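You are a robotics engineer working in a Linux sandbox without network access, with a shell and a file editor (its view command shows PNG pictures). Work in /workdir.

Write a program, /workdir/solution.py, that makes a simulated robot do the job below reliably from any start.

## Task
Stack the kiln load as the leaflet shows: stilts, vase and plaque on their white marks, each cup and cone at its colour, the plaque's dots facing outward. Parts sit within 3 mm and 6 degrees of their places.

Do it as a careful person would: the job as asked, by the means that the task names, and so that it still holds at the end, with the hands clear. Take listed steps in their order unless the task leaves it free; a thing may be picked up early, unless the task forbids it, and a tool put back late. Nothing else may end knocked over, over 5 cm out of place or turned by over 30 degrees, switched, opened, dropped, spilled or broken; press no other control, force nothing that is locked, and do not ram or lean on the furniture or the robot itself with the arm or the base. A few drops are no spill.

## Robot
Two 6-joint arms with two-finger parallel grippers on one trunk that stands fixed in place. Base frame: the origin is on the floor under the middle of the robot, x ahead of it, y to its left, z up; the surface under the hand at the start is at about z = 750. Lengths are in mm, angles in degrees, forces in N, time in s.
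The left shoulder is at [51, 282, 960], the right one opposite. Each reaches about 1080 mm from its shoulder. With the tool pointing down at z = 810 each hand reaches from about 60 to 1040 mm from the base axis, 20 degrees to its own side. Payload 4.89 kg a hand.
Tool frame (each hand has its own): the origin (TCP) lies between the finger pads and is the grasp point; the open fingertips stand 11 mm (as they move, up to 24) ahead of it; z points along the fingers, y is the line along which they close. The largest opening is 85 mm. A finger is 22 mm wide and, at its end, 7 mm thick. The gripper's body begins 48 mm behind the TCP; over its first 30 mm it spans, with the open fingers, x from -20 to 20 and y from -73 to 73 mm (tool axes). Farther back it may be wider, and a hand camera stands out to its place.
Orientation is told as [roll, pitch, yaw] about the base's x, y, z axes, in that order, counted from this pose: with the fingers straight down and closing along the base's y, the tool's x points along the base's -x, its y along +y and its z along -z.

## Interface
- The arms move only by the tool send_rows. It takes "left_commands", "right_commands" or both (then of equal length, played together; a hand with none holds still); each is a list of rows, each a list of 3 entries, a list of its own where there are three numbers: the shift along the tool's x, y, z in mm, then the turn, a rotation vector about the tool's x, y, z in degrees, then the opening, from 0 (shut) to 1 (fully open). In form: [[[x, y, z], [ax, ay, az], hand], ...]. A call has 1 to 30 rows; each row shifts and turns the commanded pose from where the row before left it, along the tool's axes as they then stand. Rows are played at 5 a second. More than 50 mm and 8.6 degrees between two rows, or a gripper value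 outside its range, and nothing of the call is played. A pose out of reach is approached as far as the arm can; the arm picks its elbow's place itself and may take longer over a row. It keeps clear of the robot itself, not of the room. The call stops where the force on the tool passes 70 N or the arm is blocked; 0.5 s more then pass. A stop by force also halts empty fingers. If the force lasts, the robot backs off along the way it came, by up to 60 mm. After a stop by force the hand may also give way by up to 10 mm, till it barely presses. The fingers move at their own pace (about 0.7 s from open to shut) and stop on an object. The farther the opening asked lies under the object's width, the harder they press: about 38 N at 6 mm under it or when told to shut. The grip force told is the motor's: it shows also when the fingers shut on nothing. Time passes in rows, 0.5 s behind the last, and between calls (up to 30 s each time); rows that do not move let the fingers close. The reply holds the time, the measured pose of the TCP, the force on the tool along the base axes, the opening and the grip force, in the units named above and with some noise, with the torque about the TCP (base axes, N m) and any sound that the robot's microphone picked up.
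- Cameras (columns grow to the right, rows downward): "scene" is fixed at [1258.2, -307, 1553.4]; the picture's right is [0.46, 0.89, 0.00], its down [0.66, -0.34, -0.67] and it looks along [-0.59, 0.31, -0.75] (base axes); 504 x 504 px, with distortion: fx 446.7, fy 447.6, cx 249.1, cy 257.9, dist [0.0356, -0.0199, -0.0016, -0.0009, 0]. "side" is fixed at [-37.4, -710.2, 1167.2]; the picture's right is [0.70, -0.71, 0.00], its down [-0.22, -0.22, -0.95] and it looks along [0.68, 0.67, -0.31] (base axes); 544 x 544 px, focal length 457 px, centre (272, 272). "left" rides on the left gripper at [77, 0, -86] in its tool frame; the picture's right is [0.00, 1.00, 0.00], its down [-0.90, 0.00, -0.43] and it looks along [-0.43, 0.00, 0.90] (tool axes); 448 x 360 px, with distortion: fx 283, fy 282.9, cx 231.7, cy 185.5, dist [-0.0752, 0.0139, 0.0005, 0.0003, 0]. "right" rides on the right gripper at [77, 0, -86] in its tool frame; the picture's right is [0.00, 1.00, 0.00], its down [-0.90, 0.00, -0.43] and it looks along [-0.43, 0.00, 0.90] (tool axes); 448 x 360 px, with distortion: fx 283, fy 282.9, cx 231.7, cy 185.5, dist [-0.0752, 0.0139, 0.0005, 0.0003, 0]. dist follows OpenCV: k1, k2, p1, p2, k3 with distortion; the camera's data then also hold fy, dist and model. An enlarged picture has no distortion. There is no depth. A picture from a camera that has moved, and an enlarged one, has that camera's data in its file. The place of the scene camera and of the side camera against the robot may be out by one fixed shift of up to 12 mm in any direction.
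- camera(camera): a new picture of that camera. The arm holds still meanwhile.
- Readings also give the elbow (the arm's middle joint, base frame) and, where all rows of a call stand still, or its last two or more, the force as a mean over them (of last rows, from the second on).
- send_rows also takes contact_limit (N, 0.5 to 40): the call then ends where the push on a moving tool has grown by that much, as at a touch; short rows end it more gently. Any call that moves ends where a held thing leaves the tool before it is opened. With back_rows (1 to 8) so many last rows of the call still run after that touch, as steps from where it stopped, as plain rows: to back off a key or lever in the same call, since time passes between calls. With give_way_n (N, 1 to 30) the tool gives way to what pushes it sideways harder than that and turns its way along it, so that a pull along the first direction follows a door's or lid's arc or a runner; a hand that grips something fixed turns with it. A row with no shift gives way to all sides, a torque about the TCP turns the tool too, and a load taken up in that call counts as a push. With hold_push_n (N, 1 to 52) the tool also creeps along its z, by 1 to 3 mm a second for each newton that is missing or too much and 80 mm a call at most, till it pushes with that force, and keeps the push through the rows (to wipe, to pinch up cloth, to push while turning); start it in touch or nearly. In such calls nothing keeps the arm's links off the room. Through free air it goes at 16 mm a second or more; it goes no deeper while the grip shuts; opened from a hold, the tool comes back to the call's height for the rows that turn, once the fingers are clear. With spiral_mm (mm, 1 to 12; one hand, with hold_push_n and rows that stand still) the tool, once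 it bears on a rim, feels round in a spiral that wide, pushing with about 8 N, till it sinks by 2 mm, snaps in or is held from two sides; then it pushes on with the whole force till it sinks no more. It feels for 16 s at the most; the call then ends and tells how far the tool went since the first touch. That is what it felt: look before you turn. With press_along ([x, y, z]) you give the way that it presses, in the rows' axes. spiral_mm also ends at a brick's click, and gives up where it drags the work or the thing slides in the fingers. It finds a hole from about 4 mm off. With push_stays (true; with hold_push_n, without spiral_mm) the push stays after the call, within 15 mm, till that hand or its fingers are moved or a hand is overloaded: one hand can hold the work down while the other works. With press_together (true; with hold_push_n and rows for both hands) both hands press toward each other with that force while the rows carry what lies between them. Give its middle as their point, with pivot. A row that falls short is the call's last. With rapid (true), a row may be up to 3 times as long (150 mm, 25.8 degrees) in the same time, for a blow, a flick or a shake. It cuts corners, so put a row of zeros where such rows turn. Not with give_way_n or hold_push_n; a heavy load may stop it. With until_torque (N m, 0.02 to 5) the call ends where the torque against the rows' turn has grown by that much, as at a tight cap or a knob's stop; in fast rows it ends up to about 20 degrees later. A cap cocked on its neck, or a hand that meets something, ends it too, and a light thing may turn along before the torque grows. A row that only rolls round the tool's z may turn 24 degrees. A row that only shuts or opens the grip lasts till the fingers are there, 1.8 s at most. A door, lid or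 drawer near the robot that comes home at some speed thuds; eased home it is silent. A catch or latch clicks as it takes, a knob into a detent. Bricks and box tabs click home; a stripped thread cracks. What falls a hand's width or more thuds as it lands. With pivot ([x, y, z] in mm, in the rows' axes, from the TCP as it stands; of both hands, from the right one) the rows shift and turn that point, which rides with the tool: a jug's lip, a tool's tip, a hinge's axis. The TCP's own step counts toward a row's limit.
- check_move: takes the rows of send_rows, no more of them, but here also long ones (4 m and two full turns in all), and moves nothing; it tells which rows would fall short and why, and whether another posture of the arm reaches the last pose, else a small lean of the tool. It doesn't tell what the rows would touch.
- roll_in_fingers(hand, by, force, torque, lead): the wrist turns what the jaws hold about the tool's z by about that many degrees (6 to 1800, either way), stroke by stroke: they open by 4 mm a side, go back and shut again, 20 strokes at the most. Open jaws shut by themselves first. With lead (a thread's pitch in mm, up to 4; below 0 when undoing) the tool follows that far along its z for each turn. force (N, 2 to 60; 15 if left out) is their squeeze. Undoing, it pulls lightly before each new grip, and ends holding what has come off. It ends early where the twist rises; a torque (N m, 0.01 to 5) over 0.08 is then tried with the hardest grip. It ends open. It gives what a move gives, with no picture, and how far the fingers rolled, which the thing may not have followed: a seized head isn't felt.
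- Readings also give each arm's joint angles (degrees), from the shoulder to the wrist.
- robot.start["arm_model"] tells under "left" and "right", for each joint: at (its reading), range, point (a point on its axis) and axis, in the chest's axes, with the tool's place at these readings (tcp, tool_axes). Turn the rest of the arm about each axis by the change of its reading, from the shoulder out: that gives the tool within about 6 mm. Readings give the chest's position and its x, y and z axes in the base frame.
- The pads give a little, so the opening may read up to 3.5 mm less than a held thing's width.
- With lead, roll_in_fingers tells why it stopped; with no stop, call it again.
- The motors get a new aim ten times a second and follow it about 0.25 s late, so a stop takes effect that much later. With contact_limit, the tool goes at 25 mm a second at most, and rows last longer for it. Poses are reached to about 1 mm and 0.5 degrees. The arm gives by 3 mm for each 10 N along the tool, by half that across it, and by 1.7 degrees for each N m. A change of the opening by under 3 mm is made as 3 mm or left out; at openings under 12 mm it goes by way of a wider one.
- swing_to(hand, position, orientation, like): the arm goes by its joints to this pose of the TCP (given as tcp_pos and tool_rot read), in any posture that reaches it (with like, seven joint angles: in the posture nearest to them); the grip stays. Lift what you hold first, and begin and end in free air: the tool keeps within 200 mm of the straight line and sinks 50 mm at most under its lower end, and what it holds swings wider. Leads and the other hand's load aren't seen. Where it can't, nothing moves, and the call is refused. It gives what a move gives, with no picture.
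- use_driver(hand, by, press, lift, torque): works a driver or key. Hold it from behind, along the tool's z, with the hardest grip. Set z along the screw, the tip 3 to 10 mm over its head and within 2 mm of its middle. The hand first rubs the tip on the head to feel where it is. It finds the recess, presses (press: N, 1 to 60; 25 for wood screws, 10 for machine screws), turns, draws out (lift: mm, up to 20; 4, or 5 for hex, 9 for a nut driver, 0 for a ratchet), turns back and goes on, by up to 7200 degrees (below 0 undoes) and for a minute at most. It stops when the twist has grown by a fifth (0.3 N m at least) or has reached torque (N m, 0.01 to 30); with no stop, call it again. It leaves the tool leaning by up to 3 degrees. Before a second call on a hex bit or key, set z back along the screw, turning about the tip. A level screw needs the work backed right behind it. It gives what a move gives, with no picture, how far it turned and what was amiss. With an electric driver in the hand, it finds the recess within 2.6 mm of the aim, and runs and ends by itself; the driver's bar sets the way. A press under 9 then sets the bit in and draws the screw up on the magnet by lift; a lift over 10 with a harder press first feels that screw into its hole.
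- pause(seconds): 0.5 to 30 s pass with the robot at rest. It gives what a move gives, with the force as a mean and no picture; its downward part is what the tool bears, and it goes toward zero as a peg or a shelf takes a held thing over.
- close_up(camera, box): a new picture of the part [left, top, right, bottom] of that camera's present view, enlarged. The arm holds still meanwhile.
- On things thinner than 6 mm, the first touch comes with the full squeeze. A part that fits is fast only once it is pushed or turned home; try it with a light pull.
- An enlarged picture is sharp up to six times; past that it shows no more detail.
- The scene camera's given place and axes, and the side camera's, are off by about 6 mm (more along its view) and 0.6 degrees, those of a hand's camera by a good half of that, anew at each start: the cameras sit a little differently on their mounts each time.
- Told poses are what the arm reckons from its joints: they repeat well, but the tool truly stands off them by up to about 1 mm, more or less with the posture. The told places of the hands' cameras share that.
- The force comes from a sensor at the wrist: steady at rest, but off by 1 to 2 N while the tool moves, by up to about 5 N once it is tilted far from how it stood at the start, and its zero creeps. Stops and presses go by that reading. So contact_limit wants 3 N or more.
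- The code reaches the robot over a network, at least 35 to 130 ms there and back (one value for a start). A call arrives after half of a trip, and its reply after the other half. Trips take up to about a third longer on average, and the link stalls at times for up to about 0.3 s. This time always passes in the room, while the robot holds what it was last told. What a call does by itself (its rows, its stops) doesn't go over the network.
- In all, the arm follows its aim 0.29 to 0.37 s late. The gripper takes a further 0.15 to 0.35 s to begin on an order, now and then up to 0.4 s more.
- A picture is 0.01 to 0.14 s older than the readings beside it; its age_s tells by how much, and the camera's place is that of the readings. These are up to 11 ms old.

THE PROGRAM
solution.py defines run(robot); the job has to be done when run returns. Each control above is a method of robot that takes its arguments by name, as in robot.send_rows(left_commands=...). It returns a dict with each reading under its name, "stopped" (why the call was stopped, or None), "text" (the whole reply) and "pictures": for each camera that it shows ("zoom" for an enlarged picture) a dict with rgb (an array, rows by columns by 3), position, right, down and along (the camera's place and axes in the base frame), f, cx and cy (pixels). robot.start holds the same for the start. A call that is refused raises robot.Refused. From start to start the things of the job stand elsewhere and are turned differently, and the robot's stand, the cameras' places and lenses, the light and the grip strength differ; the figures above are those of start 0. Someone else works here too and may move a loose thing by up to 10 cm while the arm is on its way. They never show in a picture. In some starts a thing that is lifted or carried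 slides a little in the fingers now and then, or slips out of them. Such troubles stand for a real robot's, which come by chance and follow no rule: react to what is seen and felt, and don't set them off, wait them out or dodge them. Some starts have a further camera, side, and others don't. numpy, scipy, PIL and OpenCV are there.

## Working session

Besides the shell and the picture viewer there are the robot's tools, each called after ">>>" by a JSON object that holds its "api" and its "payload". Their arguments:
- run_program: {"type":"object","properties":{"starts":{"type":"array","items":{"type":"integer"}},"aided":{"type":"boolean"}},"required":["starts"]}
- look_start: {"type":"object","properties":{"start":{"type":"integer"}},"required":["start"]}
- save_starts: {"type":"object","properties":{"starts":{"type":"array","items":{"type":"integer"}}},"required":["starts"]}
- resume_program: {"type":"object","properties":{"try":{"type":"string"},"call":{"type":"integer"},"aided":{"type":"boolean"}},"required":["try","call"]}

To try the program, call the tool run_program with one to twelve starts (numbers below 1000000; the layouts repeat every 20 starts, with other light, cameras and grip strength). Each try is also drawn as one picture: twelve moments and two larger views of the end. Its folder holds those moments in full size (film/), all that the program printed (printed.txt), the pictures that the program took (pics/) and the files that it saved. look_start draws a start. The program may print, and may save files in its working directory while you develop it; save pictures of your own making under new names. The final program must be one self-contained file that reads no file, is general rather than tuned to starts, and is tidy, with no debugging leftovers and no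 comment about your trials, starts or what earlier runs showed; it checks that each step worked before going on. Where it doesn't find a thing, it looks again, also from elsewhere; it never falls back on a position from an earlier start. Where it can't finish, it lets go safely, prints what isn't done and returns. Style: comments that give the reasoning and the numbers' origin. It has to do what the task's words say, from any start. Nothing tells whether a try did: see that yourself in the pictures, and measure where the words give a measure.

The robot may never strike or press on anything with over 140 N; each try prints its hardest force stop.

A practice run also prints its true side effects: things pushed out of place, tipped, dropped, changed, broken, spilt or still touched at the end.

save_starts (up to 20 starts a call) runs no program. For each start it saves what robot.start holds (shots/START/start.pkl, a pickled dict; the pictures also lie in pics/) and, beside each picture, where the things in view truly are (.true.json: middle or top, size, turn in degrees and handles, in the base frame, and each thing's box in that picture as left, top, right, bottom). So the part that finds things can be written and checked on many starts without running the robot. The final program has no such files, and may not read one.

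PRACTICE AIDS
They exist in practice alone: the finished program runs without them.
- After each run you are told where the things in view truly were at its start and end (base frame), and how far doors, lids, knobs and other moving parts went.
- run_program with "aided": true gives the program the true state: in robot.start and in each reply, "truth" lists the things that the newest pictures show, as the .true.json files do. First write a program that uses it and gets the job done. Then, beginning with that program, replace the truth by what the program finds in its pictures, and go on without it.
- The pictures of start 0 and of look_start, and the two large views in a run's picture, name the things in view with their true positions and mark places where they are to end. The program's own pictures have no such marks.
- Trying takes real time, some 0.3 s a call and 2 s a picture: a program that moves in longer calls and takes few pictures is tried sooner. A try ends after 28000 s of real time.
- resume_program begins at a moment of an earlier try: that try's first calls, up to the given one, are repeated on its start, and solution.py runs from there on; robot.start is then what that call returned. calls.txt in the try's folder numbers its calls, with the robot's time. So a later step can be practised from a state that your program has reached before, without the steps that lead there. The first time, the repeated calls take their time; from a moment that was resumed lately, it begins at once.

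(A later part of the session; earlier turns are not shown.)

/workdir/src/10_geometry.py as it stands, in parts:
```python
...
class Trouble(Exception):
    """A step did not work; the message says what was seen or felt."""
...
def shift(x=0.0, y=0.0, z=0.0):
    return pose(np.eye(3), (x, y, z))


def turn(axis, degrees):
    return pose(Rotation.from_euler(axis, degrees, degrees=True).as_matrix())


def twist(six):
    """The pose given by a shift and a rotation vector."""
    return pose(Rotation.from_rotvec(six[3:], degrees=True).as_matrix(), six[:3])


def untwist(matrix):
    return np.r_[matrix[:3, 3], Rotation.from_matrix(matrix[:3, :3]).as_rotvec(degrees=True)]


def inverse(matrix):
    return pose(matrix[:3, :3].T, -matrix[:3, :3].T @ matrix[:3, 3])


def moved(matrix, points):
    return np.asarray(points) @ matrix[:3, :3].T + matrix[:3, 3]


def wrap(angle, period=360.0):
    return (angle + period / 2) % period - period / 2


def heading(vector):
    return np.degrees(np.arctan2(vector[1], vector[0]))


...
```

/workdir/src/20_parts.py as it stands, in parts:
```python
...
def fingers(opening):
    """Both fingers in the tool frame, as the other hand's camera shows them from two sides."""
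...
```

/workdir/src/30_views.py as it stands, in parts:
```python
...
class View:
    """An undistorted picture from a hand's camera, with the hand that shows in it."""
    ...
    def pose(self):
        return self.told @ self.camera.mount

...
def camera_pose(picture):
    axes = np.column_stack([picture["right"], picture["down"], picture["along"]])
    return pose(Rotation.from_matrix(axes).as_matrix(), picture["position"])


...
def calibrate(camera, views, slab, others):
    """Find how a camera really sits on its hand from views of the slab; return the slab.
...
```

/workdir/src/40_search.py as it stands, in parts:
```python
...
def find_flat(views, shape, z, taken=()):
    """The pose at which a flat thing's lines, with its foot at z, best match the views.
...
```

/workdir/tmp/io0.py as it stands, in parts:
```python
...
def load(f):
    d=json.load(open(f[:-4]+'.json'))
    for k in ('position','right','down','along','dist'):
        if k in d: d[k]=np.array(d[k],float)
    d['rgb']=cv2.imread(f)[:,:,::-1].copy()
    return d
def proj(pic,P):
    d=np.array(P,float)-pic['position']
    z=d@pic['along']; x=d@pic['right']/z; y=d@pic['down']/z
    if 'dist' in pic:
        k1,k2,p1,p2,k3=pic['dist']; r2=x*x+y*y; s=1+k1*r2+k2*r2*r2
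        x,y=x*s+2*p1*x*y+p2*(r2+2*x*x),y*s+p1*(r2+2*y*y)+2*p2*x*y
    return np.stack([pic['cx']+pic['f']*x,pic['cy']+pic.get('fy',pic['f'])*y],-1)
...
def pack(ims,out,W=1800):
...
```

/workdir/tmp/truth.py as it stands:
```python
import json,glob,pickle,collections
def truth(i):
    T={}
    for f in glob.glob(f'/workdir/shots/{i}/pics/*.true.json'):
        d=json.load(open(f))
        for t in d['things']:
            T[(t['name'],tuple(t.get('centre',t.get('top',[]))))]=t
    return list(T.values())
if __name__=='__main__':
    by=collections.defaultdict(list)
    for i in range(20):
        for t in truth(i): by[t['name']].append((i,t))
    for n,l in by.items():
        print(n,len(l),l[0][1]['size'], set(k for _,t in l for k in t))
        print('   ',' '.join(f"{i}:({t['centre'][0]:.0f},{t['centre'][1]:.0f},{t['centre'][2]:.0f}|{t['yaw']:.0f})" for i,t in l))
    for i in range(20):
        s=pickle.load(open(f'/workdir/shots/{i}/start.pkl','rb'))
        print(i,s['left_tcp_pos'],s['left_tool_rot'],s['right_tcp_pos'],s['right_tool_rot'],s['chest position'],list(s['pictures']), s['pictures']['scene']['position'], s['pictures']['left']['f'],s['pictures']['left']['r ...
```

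View /workdir/start0/pics/000_scene.png

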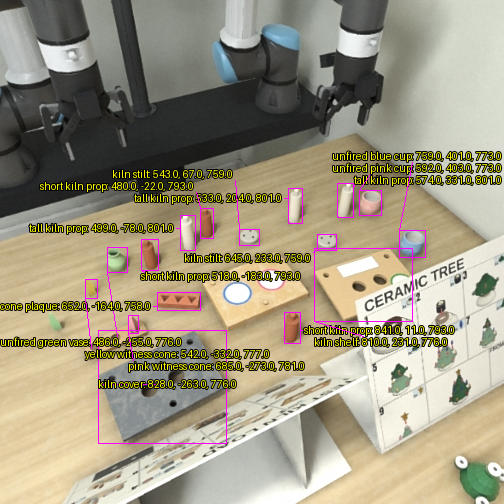

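View /workdir/tmp/leaf.png

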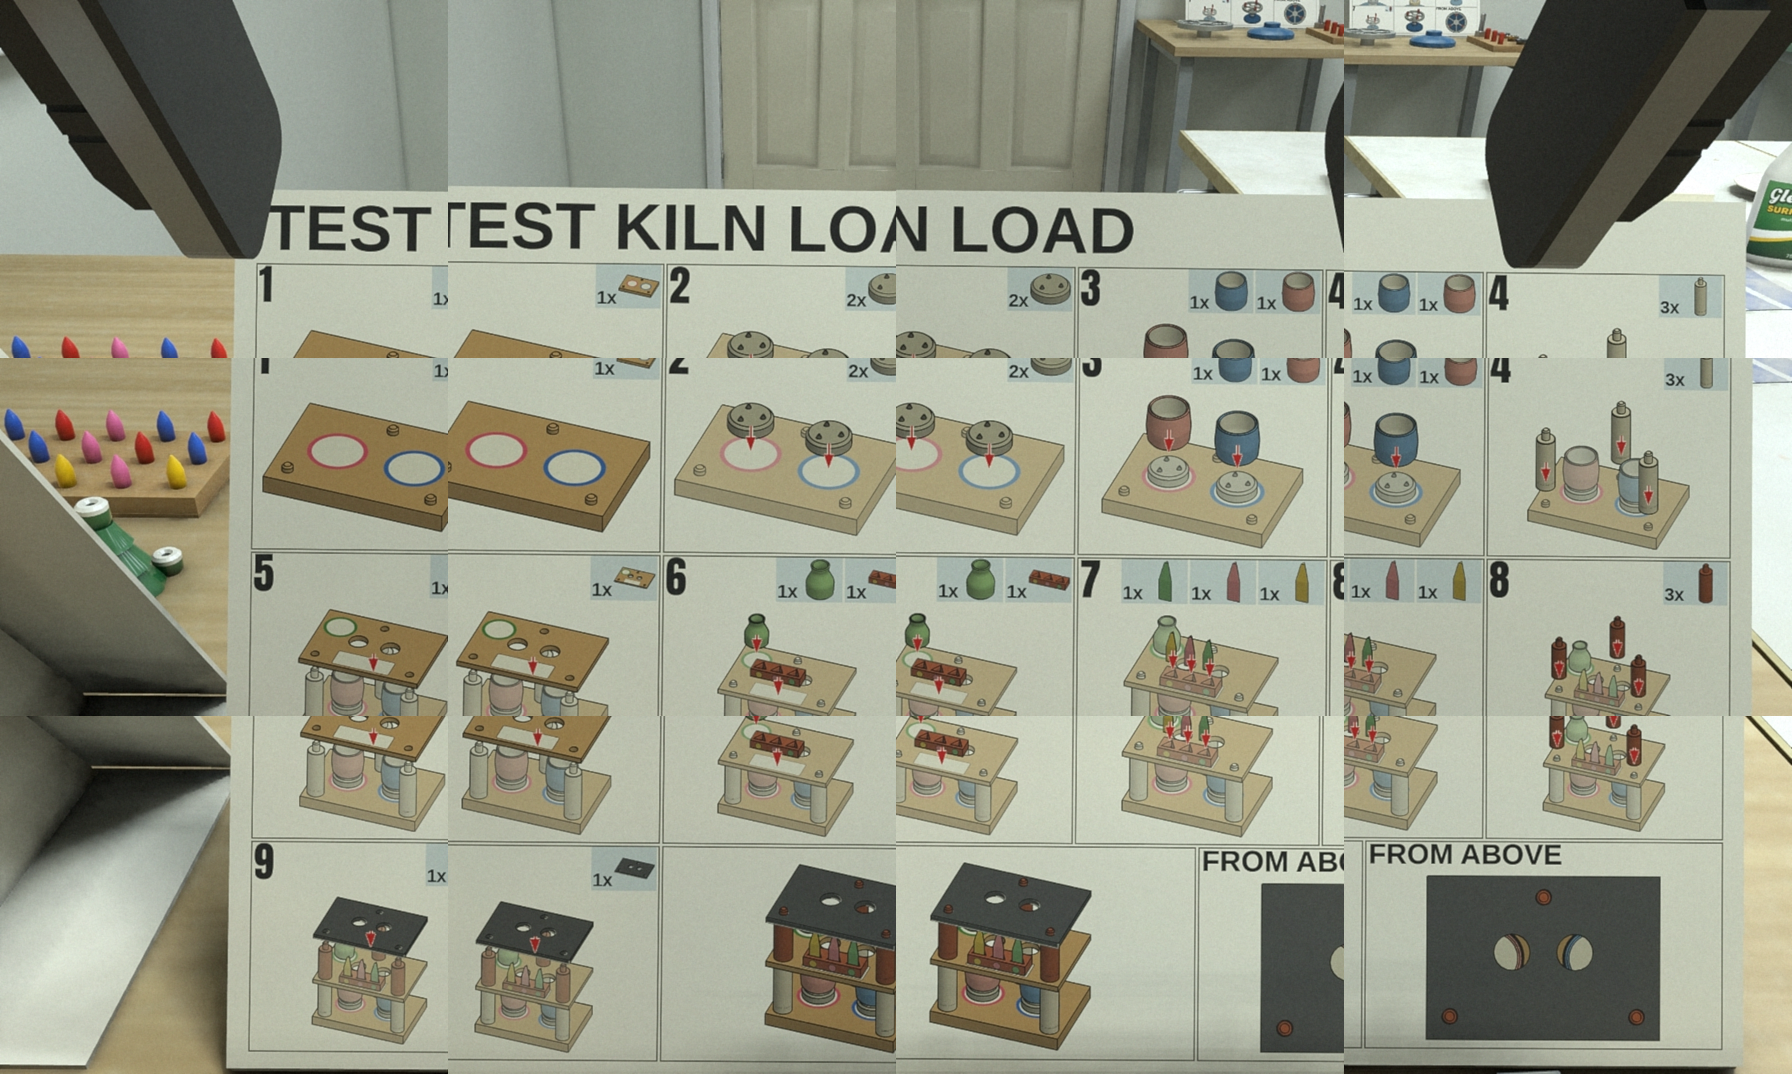

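```bash
cd /workdir && python3 -c "
import pickle,numpy as np
s=pickle.load(open('shots/0/start.pkl','rb'))
print([k for k in s]); 
import pprint; pprint.pprint(s['arm_model'],width=200,compact=True)
for i in range(20):
    s=pickle.load(open(f'shots/{i}/start.pkl','rb'))
    print(i,s['left_tcp_pos'],s['left_tool_rot'],s['right_tcp_pos'],s['right_tool_rot'],s['chest position'],s['chest axes'][0],len(s['pictures']), np.round(s['pictures']['scene']['position']), round(s['pictures']['left']['f']), s['arm_model']['left']['joints'][0]['point'] if 'joints' in s['arm_model']['left'] else '')
"; cd tmp; python3 - <<'E'
from truth import truth
import numpy as np
for i in range(20):
    T=truth(i)
    print(i,' '.join(f"{t['name'].replace('kiln ','').replace('witness ','').replace('unfired ','').replace(' ','')[:6]}({t['centre'][0]:.0f},{t['centre'][1]:.0f})" for t in sorted(T,key=lambda t:t['name'])))
E
```

```text
['stopped', 'text', 'clock', 'left_tcp_pos', 'left_tool_rot', 'left_ft_force', 'left_ft_torque', 'left_opening', 'left_grip_force', 'left_joint angles', 'left_elbow', 'right_tcp_pos', 'right_tool_rot', 'right_ft_force', 'right_ft_torque', 'right_opening', 'right_grip_force', 'right_joint angles', 'right_elbow', 'chest position', 'chest axes', 'pictures', 'arm_model']
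{'left': {'at': [3.84, 10.42, 0.0, 90.7, 101.22, 89.98, 3.8],
          'axis': [[0.0, 0.0, -1.0], [0.067, 0.9978, 0.0], [0.0, 0.0, 0.0], [0.067, 0.9978, 0.0], [-0.067, -0.9978, 0.0], [0.9978, -0.067, 0.0019], [-0.0019, 0.0004, 1.0]],
          'point': [[60.0, 420.0, 0.0], [50.8, 282.3, 0.0], [50.8, 282.3, 0.0], [136.2, 407.9, 418.0], [520.0, 382.1, 342.4], [511.5, 255.4, 342.4], [611.5, 248.7, 242.6]],
          'range': [[-170.0, 170.0], [-95.0, 112.0], [0.0, 0.0], [2.0, 164.0], [-66.0, 273.0], [-170.0, 170.0], [-175.0, 175.0]],
          'slides': [False, False, False, False, False, False, False],
          'tcp': [611.7, 248.6, 100.6],
          'tool_axes': [[-1.0, 0.0008, -0.0019], [0.0008, 1.0, -0.0004], [0.0019, -0.0004, -1.0]]},
 'right': {'at': [7.3, -2.1, 0.0, 99.38, 97.24, 89.99, 7.32],
           'axis': [[0.0, 0.0, 1.0], [-0.127, 0.9919, 0.0], [0.0, 0.0, 0.0], [-0.127, 0.9919, 0.0], [0.127, -0.9919, 0.0], [-0.9919, -0.127, 0.0008], [-0.0008, 0.0001, -1.0]],
           'point': [[60.0, -420.0, 0.0], [42.5, -283.1, 0.0], [42.5, -283.1, 0.0], [43.7, -415.0, 424.7], [429.4, -365.7, 375.0], [413.3, -239.7, 375.0], [512.4, -227.0, 275.0]],
           'range': [[-170.0, 170.0], [-95.0, 112.0], [0.0, 0.0], [2.0, 164.0], [-66.0, 273.0], [-170.0, 170.0], [-175.0, 175.0]],
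           'slides': [False, False, False, False, False, False, False],
           'tcp': [512.3, -227.0, 132.9],
           'tool_axes': [[-1.0, 0.0004, 0.0008], [0.0004, 1.0, 0.0001], [-0.0008, 0.0001, -1.0]]}}
0 [611.7, 248.7, 1060.6] [0.0, -0.1, 0.0] [512.4, -227.0, 1093.1] [0.0, 0.0, 0.0] [-0.1, 0.0, 960.0] [1.0, 0.0, 0.0] 4 [1258. -307. 1553.] 283 
1 [562.3, 253.2, 1087.5] [0.0, 0.0, 0.0] [633.7, -192.7, 1074.2] [0.0, 0.0, 0.0] [-0.0, 0.1, 960.1] [1.0, 0.0, 0.0] 4 [ 226. -676. 1437.] 283 
2 [658.5, 297.7, 1061.8] [0.0, 0.0, 0.0] [674.2, -372.1, 1048.3] [-0.1, -0.1, 0.0] [0.2, 0.0, 960.0] [1.0, 0.0004, 0.0] 4 [ 973.  552. 1629.] 283 
3 [564.0, 245.5, 1012.3] [0.0, 0.0, 0.1] [665.3, -305.2, 1031.1] [0.0, 0.0, 0.1] [-0.2, -0.1, 960.1] [1.0, 0.0004, 0.0] 4 [ 273. -780. 1416.] 283 
4 [542.5, 139.7, 995.1] [0.0, 0.0, 0.0] [569.1, -324.1, 1056.5] [0.0, 0.0, 0.0] [0.1, -0.1, 959.9] [1.0, 0.0004, 0.0] 4 [1022. -484. 1593.] 283 
5 [568.9, 337.6, 1093.6] [0.0, 0.0, 0.0] [541.1, -145.2, 1064.5] [0.0, 0.1, 0.0] [0.1, -0.1, 960.0] [1.0, 0.0, 0.0] 4 [ 829. -638. 1462.] 283 
6 [581.0, 189.1, 1067.3] [0.0, 0.0, 0.0] [583.0, -336.4, 1036.5] [0.0, 0.0, 0.1] [-0.0, -0.0, 960.1] [1.0, 0.0004, 0.0] 4 [1064. -632. 1975.] 283 
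7 [643.7, 291.7, 998.0] [-0.1, 0.0, 0.1] [663.5, -309.0, 1024.8] [-0.1, 0.0, 0.0] [0.1, -0.1, 960.1] [1.0, 0.0004, 0.0] 4 [1214. -110. 1655.] 283 
8 [593.7, 261.6, 1053.4] [-0.1, 0.1, 0.1] [533.0, -172.8, 1046.9] [0.0, 0.0, 0.0] [-0.0, 0.0, 959.9] [1.0, 0.0, 0.0] 4 [1017. -587. 1555.] 283 
9 [637.9, 195.1, 999.4] [0.0, 0.0, 0.0] [669.2, -326.5, 1059.4] [0.0, 0.0, 0.1] [-0.0, 0.0, 960.1] [1.0, 0.0004, 0.0] 4 [1359. -400. 1425.] 283 
10 [585.4, 362.2, 1046.4] [0.0, 0.0, 0.0] [532.7, -173.8, 1024.5] [0.0, 0.0, 0.0] [-0.2, -0.1, 960.0] [1.0, 0.0, 0.0] 4 [ 172. -892. 2255.] 283 
11 [559.4, 315.0, 995.2] [0.0, 0.0, 0.1] [702.4, -330.8, 1027.3] [0.0, 0.0, 0.0] [-0.1, 0.0, 960.1] [1.0, 0.0004, 0.0] 4 [1074.  392. 1660.] 283 
12 [621.5, 236.8, 1010.4] [0.0, 0.1, 0.1] [666.8, -328.8, 1037.4] [0.0, 0.0, 0.2] [0.2, 0.0, 960.1] [1.0, 0.0004, 0.0] 4 [ 322. -827. 1394.] 283 
13 [656.1, 151.7, 1004.8] [0.0, 0.0, 0.0] [562.6, -334.8, 1066.9] [0.0, 0.0, 0.0] [0.1, -0.0, 959.9] [1.0, 0.0004, 0.0] 4 [   81. -1026.  1627.] 283 
14 [519.0, 211.8, 996.1] [0.0, 0.0, 0.0] [554.8, -289.3, 1066.4] [0.0, 0.1, -0.1] [0.0, -0.2, 960.0] [1.0, 0.0, 0.0] 4 [ 584. -733. 1539.] 283 
15 [515.5, 220.3, 1044.4] [0.0, 0.0, 0.0] [672.8, -409.2, 996.6] [0.1, 0.0, 0.0] [-0.1, 0.0, 960.0] [1.0, 0.0, 0.0] 4 [  62. -671. 1404.] 283 
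16 [566.1, 209.5, 1055.3] [-0.1, 0.0, 0.0] [506.4, -240.0, 1085.9] [0.0, 0.0, 0.0] [-0.1, -0.0, 960.0] [1.0, 0.0, 0.0] 4 [ 489. -592. 1691.] 283 
17 [536.7, 291.8, 1064.5] [0.0, 0.0, 0.0] [616.8, -256.8, 1090.1] [0.0, 0.0, 0.0] [-0.1, -0.0, 960.1] [1.0, 0.0, 0.0] 4 [ 218. -763. 1465.] 283 
18 [706.0, 278.5, 1005.8] [0.0, 0.0, 0.0] [610.1, -197.9, 1026.3] [0.0, 0.0, 0.0] [0.0, 0.0, 960.1] [1.0, 0.0, 0.0] 4 [1392.  184. 1520.] 283 
19 [568.0, 278.6, 991.7] [0.0, -0.1, 0.0] [557.4, -305.7, 1062.9] [0.0, 0.0, 0.0] [-0.1, -0.1, 960.1] [1.0, 0.0, 0.0] 4 [1202. -796. 1856.] 283 
0 conepl(652,-164) cover(828,-263) shelf(810,231) stilt(543,67) stilt(645,233) pinkco(685,-273) shortp(841,11) shortp(518,-183) shortp(480,-22) tallpr(533,204) tallpr(499,-78) tallpr(574,331) bluecu(759,401) greenv(486,-255) pinkcu(592,403) yellow(542,-332)
1 conepl(523,-73) cover(740,-141) shelf(773,329) stilt(669,258) stilt(491,213) pinkco(600,-166) shortp(470,-332) shortp(458,-97) shortp(426,63) tallpr(548,297) tallpr(524,409) tallpr(333,435) bluecu(740,540) greenv(650,-370) pinkcu(437,460) yellow(726,-346)
2 conepl(650,-173) cover(816,-236) shelf(829,275) stilt(661,198) stilt(631,327) pinkco(584,-315) shortp(593,-370) shortp(536,-252) shortp(863,-406) tallpr(569,116) tallpr(515,-98) tallpr(569,171) bluecu(639,411) greenv(497,-334) pinkcu(465,290) yellow(736,-413)
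3 conepl(765,-190) cover(918,-235) shelf(914,255) stilt(754,163) stilt(772,236) pinkco(694,-139) shortp(653,-2) shortp(972,-409) shortp(792,-449) tallpr(594,-125) tallpr(907,90) tallpr(674,160) bluecu(704,310) greenv(527,-274) pinkcu(536,262) yellow(656,-413)
4 conepl(640,-205) cover(759,-277) shelf(780,261) stilt(620,176) stilt(547,217) pinkco(567,-312) shortp(557,-162) shortp(534,0) shortp(402,15) tallpr(756,-78) tallpr(404,146) tallpr(455,108) bluecu(640,404) greenv(466,-396) pinkcu(462,336) yellow(531,-450)
5 conepl(632,-107) cover(770,-141) shelf(765,329) stilt(455,201) stilt(610,408) pinkco(465,-56) shortp(474,123) shortp(715,-299) shortp(345,-7) tallpr(538,-83) tallpr(739,485) tallpr(542,99) bluecu(508,502) greenv(539,-252) pinkcu(492,342) yellow(586,-341)
6 conepl(668,-163) cover(806,-218) shelf(836,261) stilt(662,154) stilt(548,112) pinkco(623,-271) shortp(499,-17) shortp(487,-322) shortp(497,-127) tallpr(844,-33) tallpr(439,155) tallpr(574,-163) bluecu(715,416) greenv(746,-442) pinkcu(493,413) yellow(739,-377)
7 conepl(688,-176) cover(824,-234) shelf(805,232) stilt(686,174) stilt(680,256) pinkco(640,-208) shortp(530,-183) shortp(569,27) shortp(503,-116) tallpr(855,33) tallpr(515,91) tallpr(513,183) bluecu(601,270) greenv(591,-289) pinkcu(446,419) yellow(660,-447)
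8 conepl(703,-204) cover(823,-238) shelf(826,223) stilt(646,149) stilt(702,271) pinkco(657,-165) shortp(878,-74) shortp(582,-193) shortp(549,-330) tallpr(551,257) tallpr(475,-58) tallpr(871,55) bluecu(767,400) greenv(722,-423) pinkcu(504,359) yellow(719,-322)
9 conepl(642,-178) cover(866,-231) shelf(874,271) stilt(738,153) stilt(748,246) pinkco(660,-277) shortp(780,-444) shortp(559,-193) shortp(615,-14) tallpr(757,407) tallpr(893,29) tallpr(524,304) bluecu(741,336) greenv(620,-407) pinkcu(660,212) yellow(869,-401)
10 conepl(557,32) cover(805,-135) shelf(832,324) stilt(669,274) stilt(577,354) pinkco(713,-170) shortp(555,-318) shortp(477,11) shortp(498,-157) tallpr(552,203) tallpr(805,152) tallpr(640,452) bluecu(760,557) greenv(559,-227) pinkcu(409,388) yellow(611,-298)
11 conepl(596,-144) cover(860,-263) shelf(883,219) stilt(754,169) stilt(663,221) pinkco(692,-195) shortp(589,107) shortp(573,-62) shortp(653,-375) tallpr(633,36) tallpr(529,72) tallpr(892,17) bluecu(763,329) greenv(570,-277) pinkcu(567,365) yellow(846,-434)
12 conepl(704,-177) cover(830,-219) shelf(829,227) stilt(649,178) stilt(573,155) pinkco(733,-271) shortp(823,1) shortp(780,-472) shortp(627,-167) tallpr(855,368) tallpr(573,-61) tallpr(580,67) bluecu(534,320) greenv(607,-394) pinkcu(422,264) yellow(730,-392)
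13 conepl(549,-223) cover(779,-237) shelf(769,235) stilt(628,158) stilt(610,244) pinkco(659,-255) shortp(640,-440) shortp(511,8) shortp(578,-290) tallpr(434,-57) tallpr(484,64) tallpr(530,-88) bluecu(678,392) greenv(416,-245) pinkcu(538,180) yellow(820,-399)
14 conepl(673,-203) cover(907,-241) shelf(926,249) stilt(753,151) stilt(696,251) pinkco(676,-285) shortp(589,-27) shortp(688,-477) shortp(904,-432) tallpr(907,82) tallpr(617,48) tallpr(627,270) bluecu(828,402) greenv(635,-412) pinkcu(602,427) yellow(883,-387)
15 conepl(542,-179) cover(810,-226) shelf(807,242) stilt(684,163) stilt(668,263) pinkco(632,-295) shortp(650,-144) shortp(597,-121) shortp(543,171) tallpr(813,-65) tallpr(433,195) tallpr(572,108) bluecu(582,281) greenv(487,-293) pinkcu(419,392) yellow(787,-421)
16 conepl(683,-173) cover(905,-235) shelf(936,258) stilt(824,140) stilt(732,165) pinkco(787,-194) shortp(550,-72) shortp(941,-48) shortp(627,-25) tallpr(667,359) tallpr(608,160) tallpr(828,312) bluecu(724,345) greenv(637,-413) pinkcu(604,430) yellow(803,-336)
17 conepl(604,-176) cover(816,-242) shelf(807,238) stilt(574,155) stilt(628,286) pinkco(518,-206) shortp(469,84) shortp(511,-116) shortp(601,-446) tallpr(568,-82) tallpr(564,20) tallpr(554,294) bluecu(651,411) greenv(564,-305) pinkcu(547,429) yellow(792,-374)
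18 conepl(635,-215) cover(850,-226) shelf(842,231) stilt(708,171) stilt(622,209) pinkco(730,-312) shortp(600,-49) shortp(593,26) shortp(721,-465) tallpr(851,371) tallpr(605,-126) tallpr(590,142) bluecu(722,364) greenv(655,-437) pinkcu(604,312) yellow(799,-426)
19 conepl(767,-175) cover(917,-262) shelf(899,232) stilt(739,178) stilt(697,256) pinkco(663,-233) shortp(534,-56) shortp(971,-59) shortp(659,-64) tallpr(965,74) tallpr(685,19) tallpr(666,130) bluecu(712,398) greenv(624,-399) pinkcu(620,304) yellow(720,-409)
```

```bash
cd /workdir/tmp && python3 - <<'E'
import cv2,numpy as np
from io0 import *
ims=[]
for f in ['../shots/0/pics/000_side.png','../shots/18/pics/000_scene.png','../shots/11/pics/000_scene.png','../shots/13/pics/000_scene.png','../shots/4/pics/000_scene.png','../shots/2/pics/000_scene.png']:
    import glob
    i=cv2.imread(f); 
    if i is None: print(f,glob.glob(f.rsplit('/',1)[0]+'/*')); continue
    ims.append(cv2.resize(i,(600,600)))
pack(ims,'a.png')
E
```

```text
(no output)
```

View /workdir/tmp/a.png

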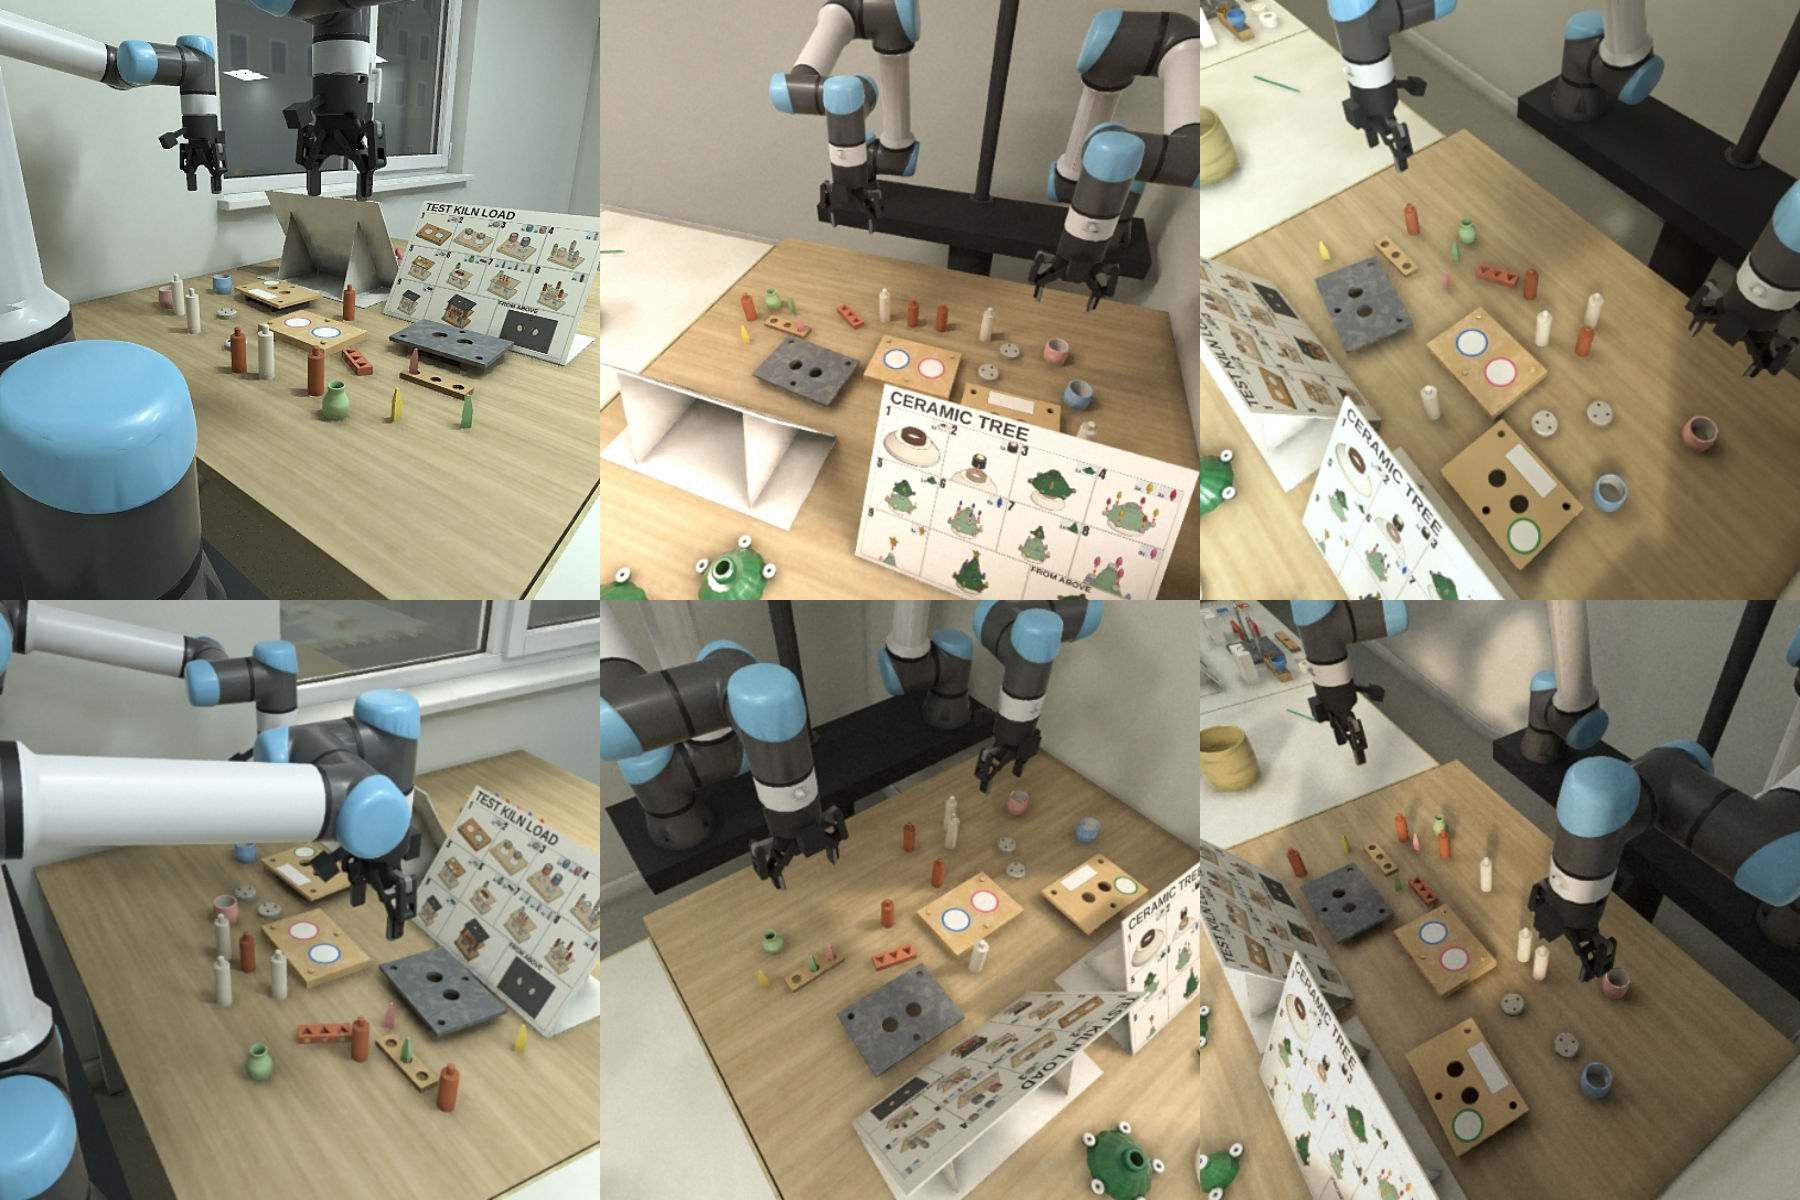

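```bash
cd /workdir/tmp && python3 - <<'E'
from io0 import *
from scipy.optimize import least_squares
a=load('../shots/0/pics/000_side.png'); b=load('../shots/0/pics/000_scene.png')
def tri(pa,pb):
    r=least_squares(lambda P:np.r_[proj(a,P)-pa,proj(b,P)-pb],[900,100,900]);print(r.x.round(),r.fun.round(1))
tri(np.array([381,203])*544/600,[358,291])
pack([cv2.resize(a['rgb'][150:350,220:544,::-1],None,fx=3,fy=3),cv2.resize(b['rgb'][230:504,250:504,::-1],None,fx=3,fy=3)],'a.png')
E
```

```text
[ 972.   24. 1020.] [-2.5 -2.2 -0.8  1.7]
```

```bash
cd /workdir && cat > src/50_arm.py <<'E'

# ---------------------------------------------------------------------------------------
# An arm with its hand and camera
# ---------------------------------------------------------------------------------------

OPEN = 85.0
DOWN = np.diag([-1.0, 1.0, -1.0, 1.0])  # the tool's axes with the fingers straight down


def hand_pose(position, yaw=0.0, pitch=0.0):
    """A tool pose; a pitch below 0 points the fingers away from the camera's side."""
    return shift(*position) @ turn("z", yaw) @ turn("y", pitch) @ DOWN


class Slipped(Trouble):
    """The robot reports that the held thing has left the fingers."""


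class Arm:
    def __init__(self, robot, side):
        self.robot, self.side = robot, side
        self.sign = 1 if side == "left" else -1
        self.base = np.add(robot.start["chest position"], robot.start["arm_model"][side]["point"][0])
        self.read(robot.start)
        self.aim, self.grip = self.tool, OPEN  # what was last asked for
        self.lens = robot.start["pictures"][side]
        self.told_mount = inverse(self.tool) @ camera_pose(self.lens)
        self.mount = np.eye(4)                 # the camera's true place against the told one
        self.wood = None                       # the table's colour in this camera

    def read(self, reply):
        angles = Rotation.from_euler("xyz", reply[f"{self.side}_tool_rot"], degrees=True)
        self.tool = pose(angles.as_matrix(), reply[f"{self.side}_tcp_pos"]) @ DOWN
        self.opening = reply[f"{self.side}_opening"]
        self.force = np.array(reply[f"{self.side}_ft_force"])

    def posture(self, tool):
        """For a tool pose: the arm's bearing, the stretch of its two long links, the roll
        of its last joint and the place of the forearm's outer end.

        From the arm model: the wrist lies 242 mm behind the TCP, 134 mm inward of the arm's
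        plane and 100 mm on from the forearm's end.
        """
        wrist = tool[:3, 3] - 242 * tool[:3, 2] - self.base
        bearing = np.radians(heading(wrist)) + self.sign * np.arcsin(
            134 / max(np.hypot(*wrist[:2]), 134))
        across = np.array([-np.sin(bearing), np.cos(bearing), 0])
        out = np.cross(tool[:3, 2], across)
        out /= np.linalg.norm(out) + 1e-9
        end = wrist - 100 * out + 134 * self.sign * across
        roll = heading(out @ tool[:3, :2] * -1)
        return np.degrees(bearing), np.linalg.norm(end), roll, self.base + end

    def reaches(self, tool):
        """The links are 817 mm long together and fold to 150; the roll ends at 175 degrees."""
        _, stretch, roll, _ = self.posture(tool)
        return 170 < stretch < 805 and abs(roll) < 168

    def route(self, start, end, step):
        """Poses from start to end, eased, and turning the way that the last joint can."""
        def parts(tool):
            attitude = Rotation.from_matrix((tool @ DOWN)[:3, :3])
            bearing = self.posture(tool)[0]
            yaw = bearing + wrap(2 * heading(attitude.as_quat()[[3, 2]]) - bearing)
            tilt = Rotation.from_euler("z", -yaw, degrees=True) * attitude
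            return np.r_[tool[:3, 3], tilt.as_rotvec(degrees=True), yaw]

        first, change = parts(start), parts(end) - parts(start)
        # A row may take 50 mm and 8.6 degrees.
        rows = max(np.linalg.norm(change[:3]) / step, np.linalg.norm(change[3:]) / 8.2)
        speeds = np.ones(max(1, int(np.ceil(rows))))
        if rows > 0.3 and step > 10:
            speeds = np.r_[0.3, 0.7, np.ones(max(0, int(np.ceil(rows)) - 2)), 0.7, 0.3]
        values = first + np.outer(np.cumsum(speeds) / speeds.sum(), change)
        return [shift(*v[:3]) @ turn("z", v[6]) @ twist(np.r_[0, 0, 0, v[3:6]]) @ DOWN
                for v in values]

    def play(self, poses, **options):
        """Send the tool through these poses; return why it stopped early, or None."""
        for first in range(0, len(poses), 30):
            rows = []
            for target in poses[first:first + 30]:
                step = untwist(inverse(self.aim) @ target).tolist()
                rows.append([step[:3], step[3:], self.grip / OPEN])
                self.aim = target
            reply = self.robot.send_rows(**{f"{self.side}_commands": rows}, **options)
            self.read(reply)
            if reply["stopped"]:
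                self.aim = self.tool
                return reply["stopped"]
        return None

    def move(self, *targets, step=48.0):
        """Go through free air by straight legs."""
        poses = [self.aim]
        for target in targets:
            poses += self.route(poses[-1], target, step)
        stopped = self.play(poses[1:] + poses[-1:])
        if stopped:
            raise Trouble(f"the {self.side} arm was stopped: {stopped}")

    def feel(self, target, step, force):
        """Go slowly toward a pose; say whether something was touched on the way."""
        return bool(self.play(self.route(self.aim, target, step), contact_limit=force))

    def set_grip(self, opening):
        self.grip = float(np.clip(opening, 0, OPEN))
        self.play([self.aim])

    def facing(self, point, height, yaw=0.0, pitch=0.0):
        """The tool pose at a height that has a point in the middle of the picture."""
        camera = hand_pose((0, 0, height), yaw, pitch) @ self.told_mount
        hit = camera[:3, 3] + camera[:3, 2] * (point[2] - camera[2, 3]) / camera[2, 2]
        return hand_pose((*(point - hit)[:2], height), yaw, pitch)

    def look(self, points=None):
        """A view of all that the camera sees, or an enlarged one of these points."""
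        size = np.array(self.lens["rgb"].shape[1::-1])
        low, span = np.zeros(2), size
        if points is not None:
            local = moved(inverse(self.tool @ self.told_mount @ self.mount), points)
            pixels = np.clip(self.lens["f"] * local[:, :2] / local[:, 2:]
                             + (self.lens["cx"], self.lens["cy"]), 0, size)
            # Pictures are sharp up to six times.
            span = size * np.clip((np.ptp(pixels, axis=0) / size).max(), 1 / 6, 1)
            low = np.clip((pixels.min(axis=0) + pixels.max(axis=0) - span) / 2, 0, size - span)
        reply = self.robot.close_up(camera=self.side, box=np.r_[low, low + span].astype(int).tolist())
        self.read(reply)
        return View(reply["pictures"]["zoom"], self, self.tool, self.opening)
E
cat > build.sh <<'E'
#!/bin/bash
# usage: build.sh [extra files...]  -> solution.py
cd /workdir; cat src/[0-9]*.py "$@" > solution.py; python3 -m py_compile solution.py && wc -l solution.py; rm -rf __pycache__
E
chmod +x build.sh
cat > tmp/x_data.py <<'E'

import pickle, time
LOG=[]
_look=Arm.look
def look(self,points=None,tag=''):
    v=_look(self,points)
    LOG.append(dict(tag=tag,side=self.side,rgb=np.uint8(v.rgb),f=v.f,c=v.centre,told=v.told,tool=v.tool,opening=self.opening))
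    return v
Arm.look=look
_play=Arm.play
def play(self,poses,**o):
    r=_play(self,poses,**o)
    print('   play',self.side,len(poses),r,np.round(self.tool[:3,3],1),'err',np.round(self.tool[:3,3]-poses[-1][:3,3],2),np.round(untwist(inverse(poses[-1])@self.tool)[3:],2),self.opening,self.force,np.round(self.posture(self.tool)[:3],1))
    return r
Arm.play=play
def run(robot):
    np.set_printoptions(precision=2,suppress=True)
    L,R=Arm(robot,'left'),Arm(robot,'right')
    park={L:hand_pose((400,400,1080)),R:hand_pose((400,-400,1080))}
    T=pickle.loads(TRUTH)
    R.move(park[R]); L.move(hand_pose((620,50,1110),0,10)); v=L.look(tag='find')
    slab,sc=find_flat([v],SLAB,750); print(slab,sc)
    for a,b in ((L,R),(R,L)):
        b.move(park[b])
        views=[]
        for h,y,p in ((1020,0,10),(910,80,5),(960,40,-15),(910,0,0),(940,-40,20),(910,-80,5)):
            t=a.facing(moved(slab,(0,0,18)),h,y,p)
            print(h,y,p,a.reaches(t),a.posture(t))
            if not a.reaches(t): continue
            a.move(t); views.append(a.look(moved(slab,SLAB.points*1.15),tag='cal'))
        t0=time.time(); s2,sc=calibrate(a,views,slab,[]); print('cal',a.side,untwist(a.mount),untwist(s2),sc,time.time()-t0)
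        done=set()
        for t in T:
            c=np.array(t['centre'],float)
            if (c[1]>0)!=(a is L) or t['name'] in done: continue
            done.add(t['name'])
            r=max(t['size'])/2+8
            for y,p,h in ((0,0,900),(85,-15,890),(-85,15,900)):
                tp=a.facing(c,h,y,p)
                if not a.reaches(tp) or tp[0,3]>slab[0,3]+150: continue
                a.move(tp); a.look(c+box((-r,r),(-r,r),(-t['size'][2]/2,t['size'][2]/2)),tag=t['name'])
    R.move(hand_pose((780,-190,1100),0,-35))
    for bx in ([165,150,240,210],[235,150,310,210]):
        robot.close_up(camera='right',box=bx)
    R.look(tag='leaf')
    for g in (60,40,20): R.set_grip(g)
    pickle.dump(LOG,open('log.pkl','wb'))
E
python3 - <<'E'
import sys,pickle; sys.path.insert(0,'tmp')
from truth import truth
T=[{k:t[k] for k in('name','centre','size','yaw')} for t in truth(0)]
open('tmp/x_truth.py','w').write('\nTRUTH=%r\n'%pickle.dumps(T))
for t in T: print(t)
E
./build.sh tmp/x_truth.py tmp/x_data.py
```

```text
{'name': 'tall kiln prop', 'centre': [533.0, 204.0, 801.0], 'size': [28.0, 28.0, 101.0], 'yaw': -91.0}
{'name': 'tall kiln prop', 'centre': [499.0, -78.0, 801.0], 'size': [28.0, 28.0, 101.0], 'yaw': -7.0}
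{'name': 'tall kiln prop', 'centre': [574.0, 331.0, 801.0], 'size': [28.0, 28.0, 101.0], 'yaw': 33.0}
{'name': 'short kiln prop', 'centre': [841.0, 11.0, 793.0], 'size': [28.0, 28.0, 86.0], 'yaw': 65.0}
{'name': 'short kiln prop', 'centre': [518.0, -183.0, 793.0], 'size': [28.0, 28.0, 86.0], 'yaw': -19.0}
{'name': 'short kiln prop', 'centre': [480.0, -22.0, 793.0], 'size': [28.0, 28.0, 86.0], 'yaw': 107.0}
{'name': 'kiln stilt', 'centre': [543.0, 67.0, 759.0], 'size': [48.0, 48.0, 18.0], 'yaw': 21.0}
{'name': 'unfired pink cup', 'centre': [592.0, 403.0, 773.0], 'size': [50.0, 50.0, 46.0], 'yaw': 108.0}
{'name': 'kiln stilt', 'centre': [645.0, 233.0, 759.0], 'size': [48.0, 48.0, 18.0], 'yaw': 106.0}
{'name': 'unfired blue cup', 'centre': [759.0, 401.0, 773.0], 'size': [50.0, 50.0, 46.0], 'yaw': -38.0}
{'name': 'kiln shelf', 'centre': [810.0, 231.0, 776.0], 'size': [200.0, 140.0, 9.0], 'yaw': -96.0}
{'name': 'kiln cover', 'centre': [828.0, -263.0, 776.0], 'size': [200.0, 140.0, 9.0], 'yaw': -87.0}
{'name': 'unfired green vase', 'centre': [486.0, -255.0, 776.0], 'size': [41.0, 40.0, 52.0], 'yaw': -177.0}
{'name': 'cone plaque', 'centre': [652.0, -164.0, 758.0], 'size': [90.0, 30.0, 16.0], 'yaw': -121.0}
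{'name': 'yellow witness cone', 'centre': [542.0, -332.0, 777.0], 'size': [16.0, 14.0, 54.0], 'yaw': -129.0}
{'name': 'pink witness cone', 'centre': [685.0, -273.0, 781.0], 'size': [16.0, 14.0, 54.0], 'yaw': -88.0}
757 solution.py
```

>>> {"api": "run_program", "payload": {"starts": [0], "aided": true}}

```text
start 0: the program crashed; ended at 5 s after 3 calls; force stops 0; side effects: none; picture: runs/007_start0/film.png
truly, at the start (base frame, mm): tall kiln prop middle [533.0, 204.0, 801.0], turned -91.0 degrees; tall kiln prop middle [499.0, -78.0, 801.0], turned -7.0 degrees; tall kiln prop middle [574.0, 331.0, 801.0], turned 33.0 degrees; short kiln prop middle [841.0, 11.0, 793.0], turned 65.0 degrees; short kiln prop middle [518.0, -183.0, 793.0], turned -19.0 degrees; short kiln prop middle [480.0, -22.0, 793.0], turned 107.0 degrees; kiln stilt middle [543.0, 67.0, 759.0], turned 21.0 degrees; unfired pink cup middle [592.0, 403.0, 773.0], turned 108.0 degrees; kiln stilt middle [645.0, 233.0, 759.0], turned 106.0 degrees; unfired blue cup middle [759.0, 401.0, 773.0], turned -38.0 degrees; kiln shelf middle [810.0, 231.0, 776.0], turned -96.0 degrees; kiln cover middle [828.0, -263.0, 776.0], turned -87.0 degrees; unfired green vase middle [486.0, -255.0, 776.0], turned -177.0 degrees; cone plaque middle [652.0, -164.0, 758.0], turned -121.0 degrees; yellow witness cone middle [542.0, -332.0, 777.0], turned -129.0 degrees; pink witness cone middle [685.0, -273.0, 781.0], turned -88.0 degrees
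truly, at the end (base frame, mm): tall kiln prop middle [533.0, 204.0, 801.0], turned -91.0 degrees; tall kiln prop middle [499.0, -78.0, 801.0], turned -7.0 degrees; tall kiln prop middle [574.0, 331.0, 801.0], turned 33.0 degrees; short kiln prop middle [841.0, 11.0, 793.0], turned 65.0 degrees; short kiln prop middle [518.0, -183.0, 793.0], turned -19.0 degrees; short kiln prop middle [480.0, -22.0, 793.0], turned 107.0 degrees; kiln stilt middle [543.0, 67.0, 759.0], turned 21.0 degrees; unfired pink cup middle [592.0, 403.0, 773.0], turned 108.0 degrees; kiln stilt middle [645.0, 233.0, 759.0], turned 106.0 degrees; unfired blue cup middle [759.0, 401.0, 773.0], turned -38.0 degrees; kiln shelf middle [810.0, 231.0, 776.0], turned -96.0 degrees; kiln cover middle [828.0, -263.0, 776.0], turned -87.0 degrees; unfired green vase middle [486.0, -255.0, 776.0], turned -177.0 degrees; cone plaque middle [652.0, -164.0, 758.0], turned -121.0 degrees; yellow witness cone middle [542.0, -332.0, 777.0], turned -129.0 degrees; pink witness cone middle [685.0, -273.0, 781.0], turned -88.0 degrees
   play right 8 None [ 399.4 -400.1 1080. ] err [-0.6 -0.1  0. ] [-0.1  0.   0. ] 85.3 [ 0.  -1.   0.7] [-19.9 419.8  19.9]
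   play left 8 None [ 619.7   49.6 1110.2] err [-0.3 -0.4  0.2] [-0.1  0.2  0. ] 85.3 [ 0.5  0.7 -0.1] [-20.7 720.8  20.4]
Traceback (most recent call last):
  File "solution.py", line 731, in run
    R.move(park[R]); L.move(hand_pose((620,50,1110),0,10)); v=L.look(tag='find')
                                                              ~~~~~~^^^^^^^^^^^^
  File "solution.py", line 716, in look
    v=_look(self,points)
  File "solution.py", line 707, in look
    self.read(reply)
    ~~~~~~~~~^^^^^^^
  File "solution.py", line 611, in read
    angles = Rotation.from_euler("xyz", reply[f"{self.side}_tool_rot"], degrees=True)
                                        ~~~~~^^^^^^^^^^^^^^^^^^^^^^^^^
KeyError: 'left_tool_rot'
```

```bash
cd /workdir && python3 - <<'E'
s=open('src/50_arm.py').read()
s=s.replace('''        self.read(reply)
        return View(reply["pictures"]["zoom"], self, self.tool, self.opening)''','''        picture = reply["pictures"]["zoom"]
        self.tool = camera_pose(picture) @ inverse(self.told_mount)
        return View(picture, self, self.tool, self.opening)''')
open('src/50_arm.py','w').write(s)
E
./build.sh tmp/x_truth.py tmp/x_data.py; cat runs/007_start0/pics/*zoom.json; cat runs/007_start0/pics/000_left.json
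```

```text
758 solution.py
{"position": [559.4, 49.6, 1207.2], "right": [0.0023, 1.0, -0.0003], "down": [0.9645, -0.0022, 0.2642], "along": [0.2642, -0.0008, -0.9645], "f": 261.0, "cx": 232.4, "cy": 185.2, "age_s": 0.052}{"position": [535.0, 248.4, 1145.5], "right": [0.0021, 1.0, -0.0017], "down": [0.902, -0.0011, 0.4319], "along": [0.4319, -0.0024, -0.902], "f": 283.0, "cx": 231.7, "cy": 185.5, "fy": 282.9, "dist": [-0.0752, 0.0139, 0.0005, 0.0003, 0], "model": "radial", "age_s": 0.035}
```

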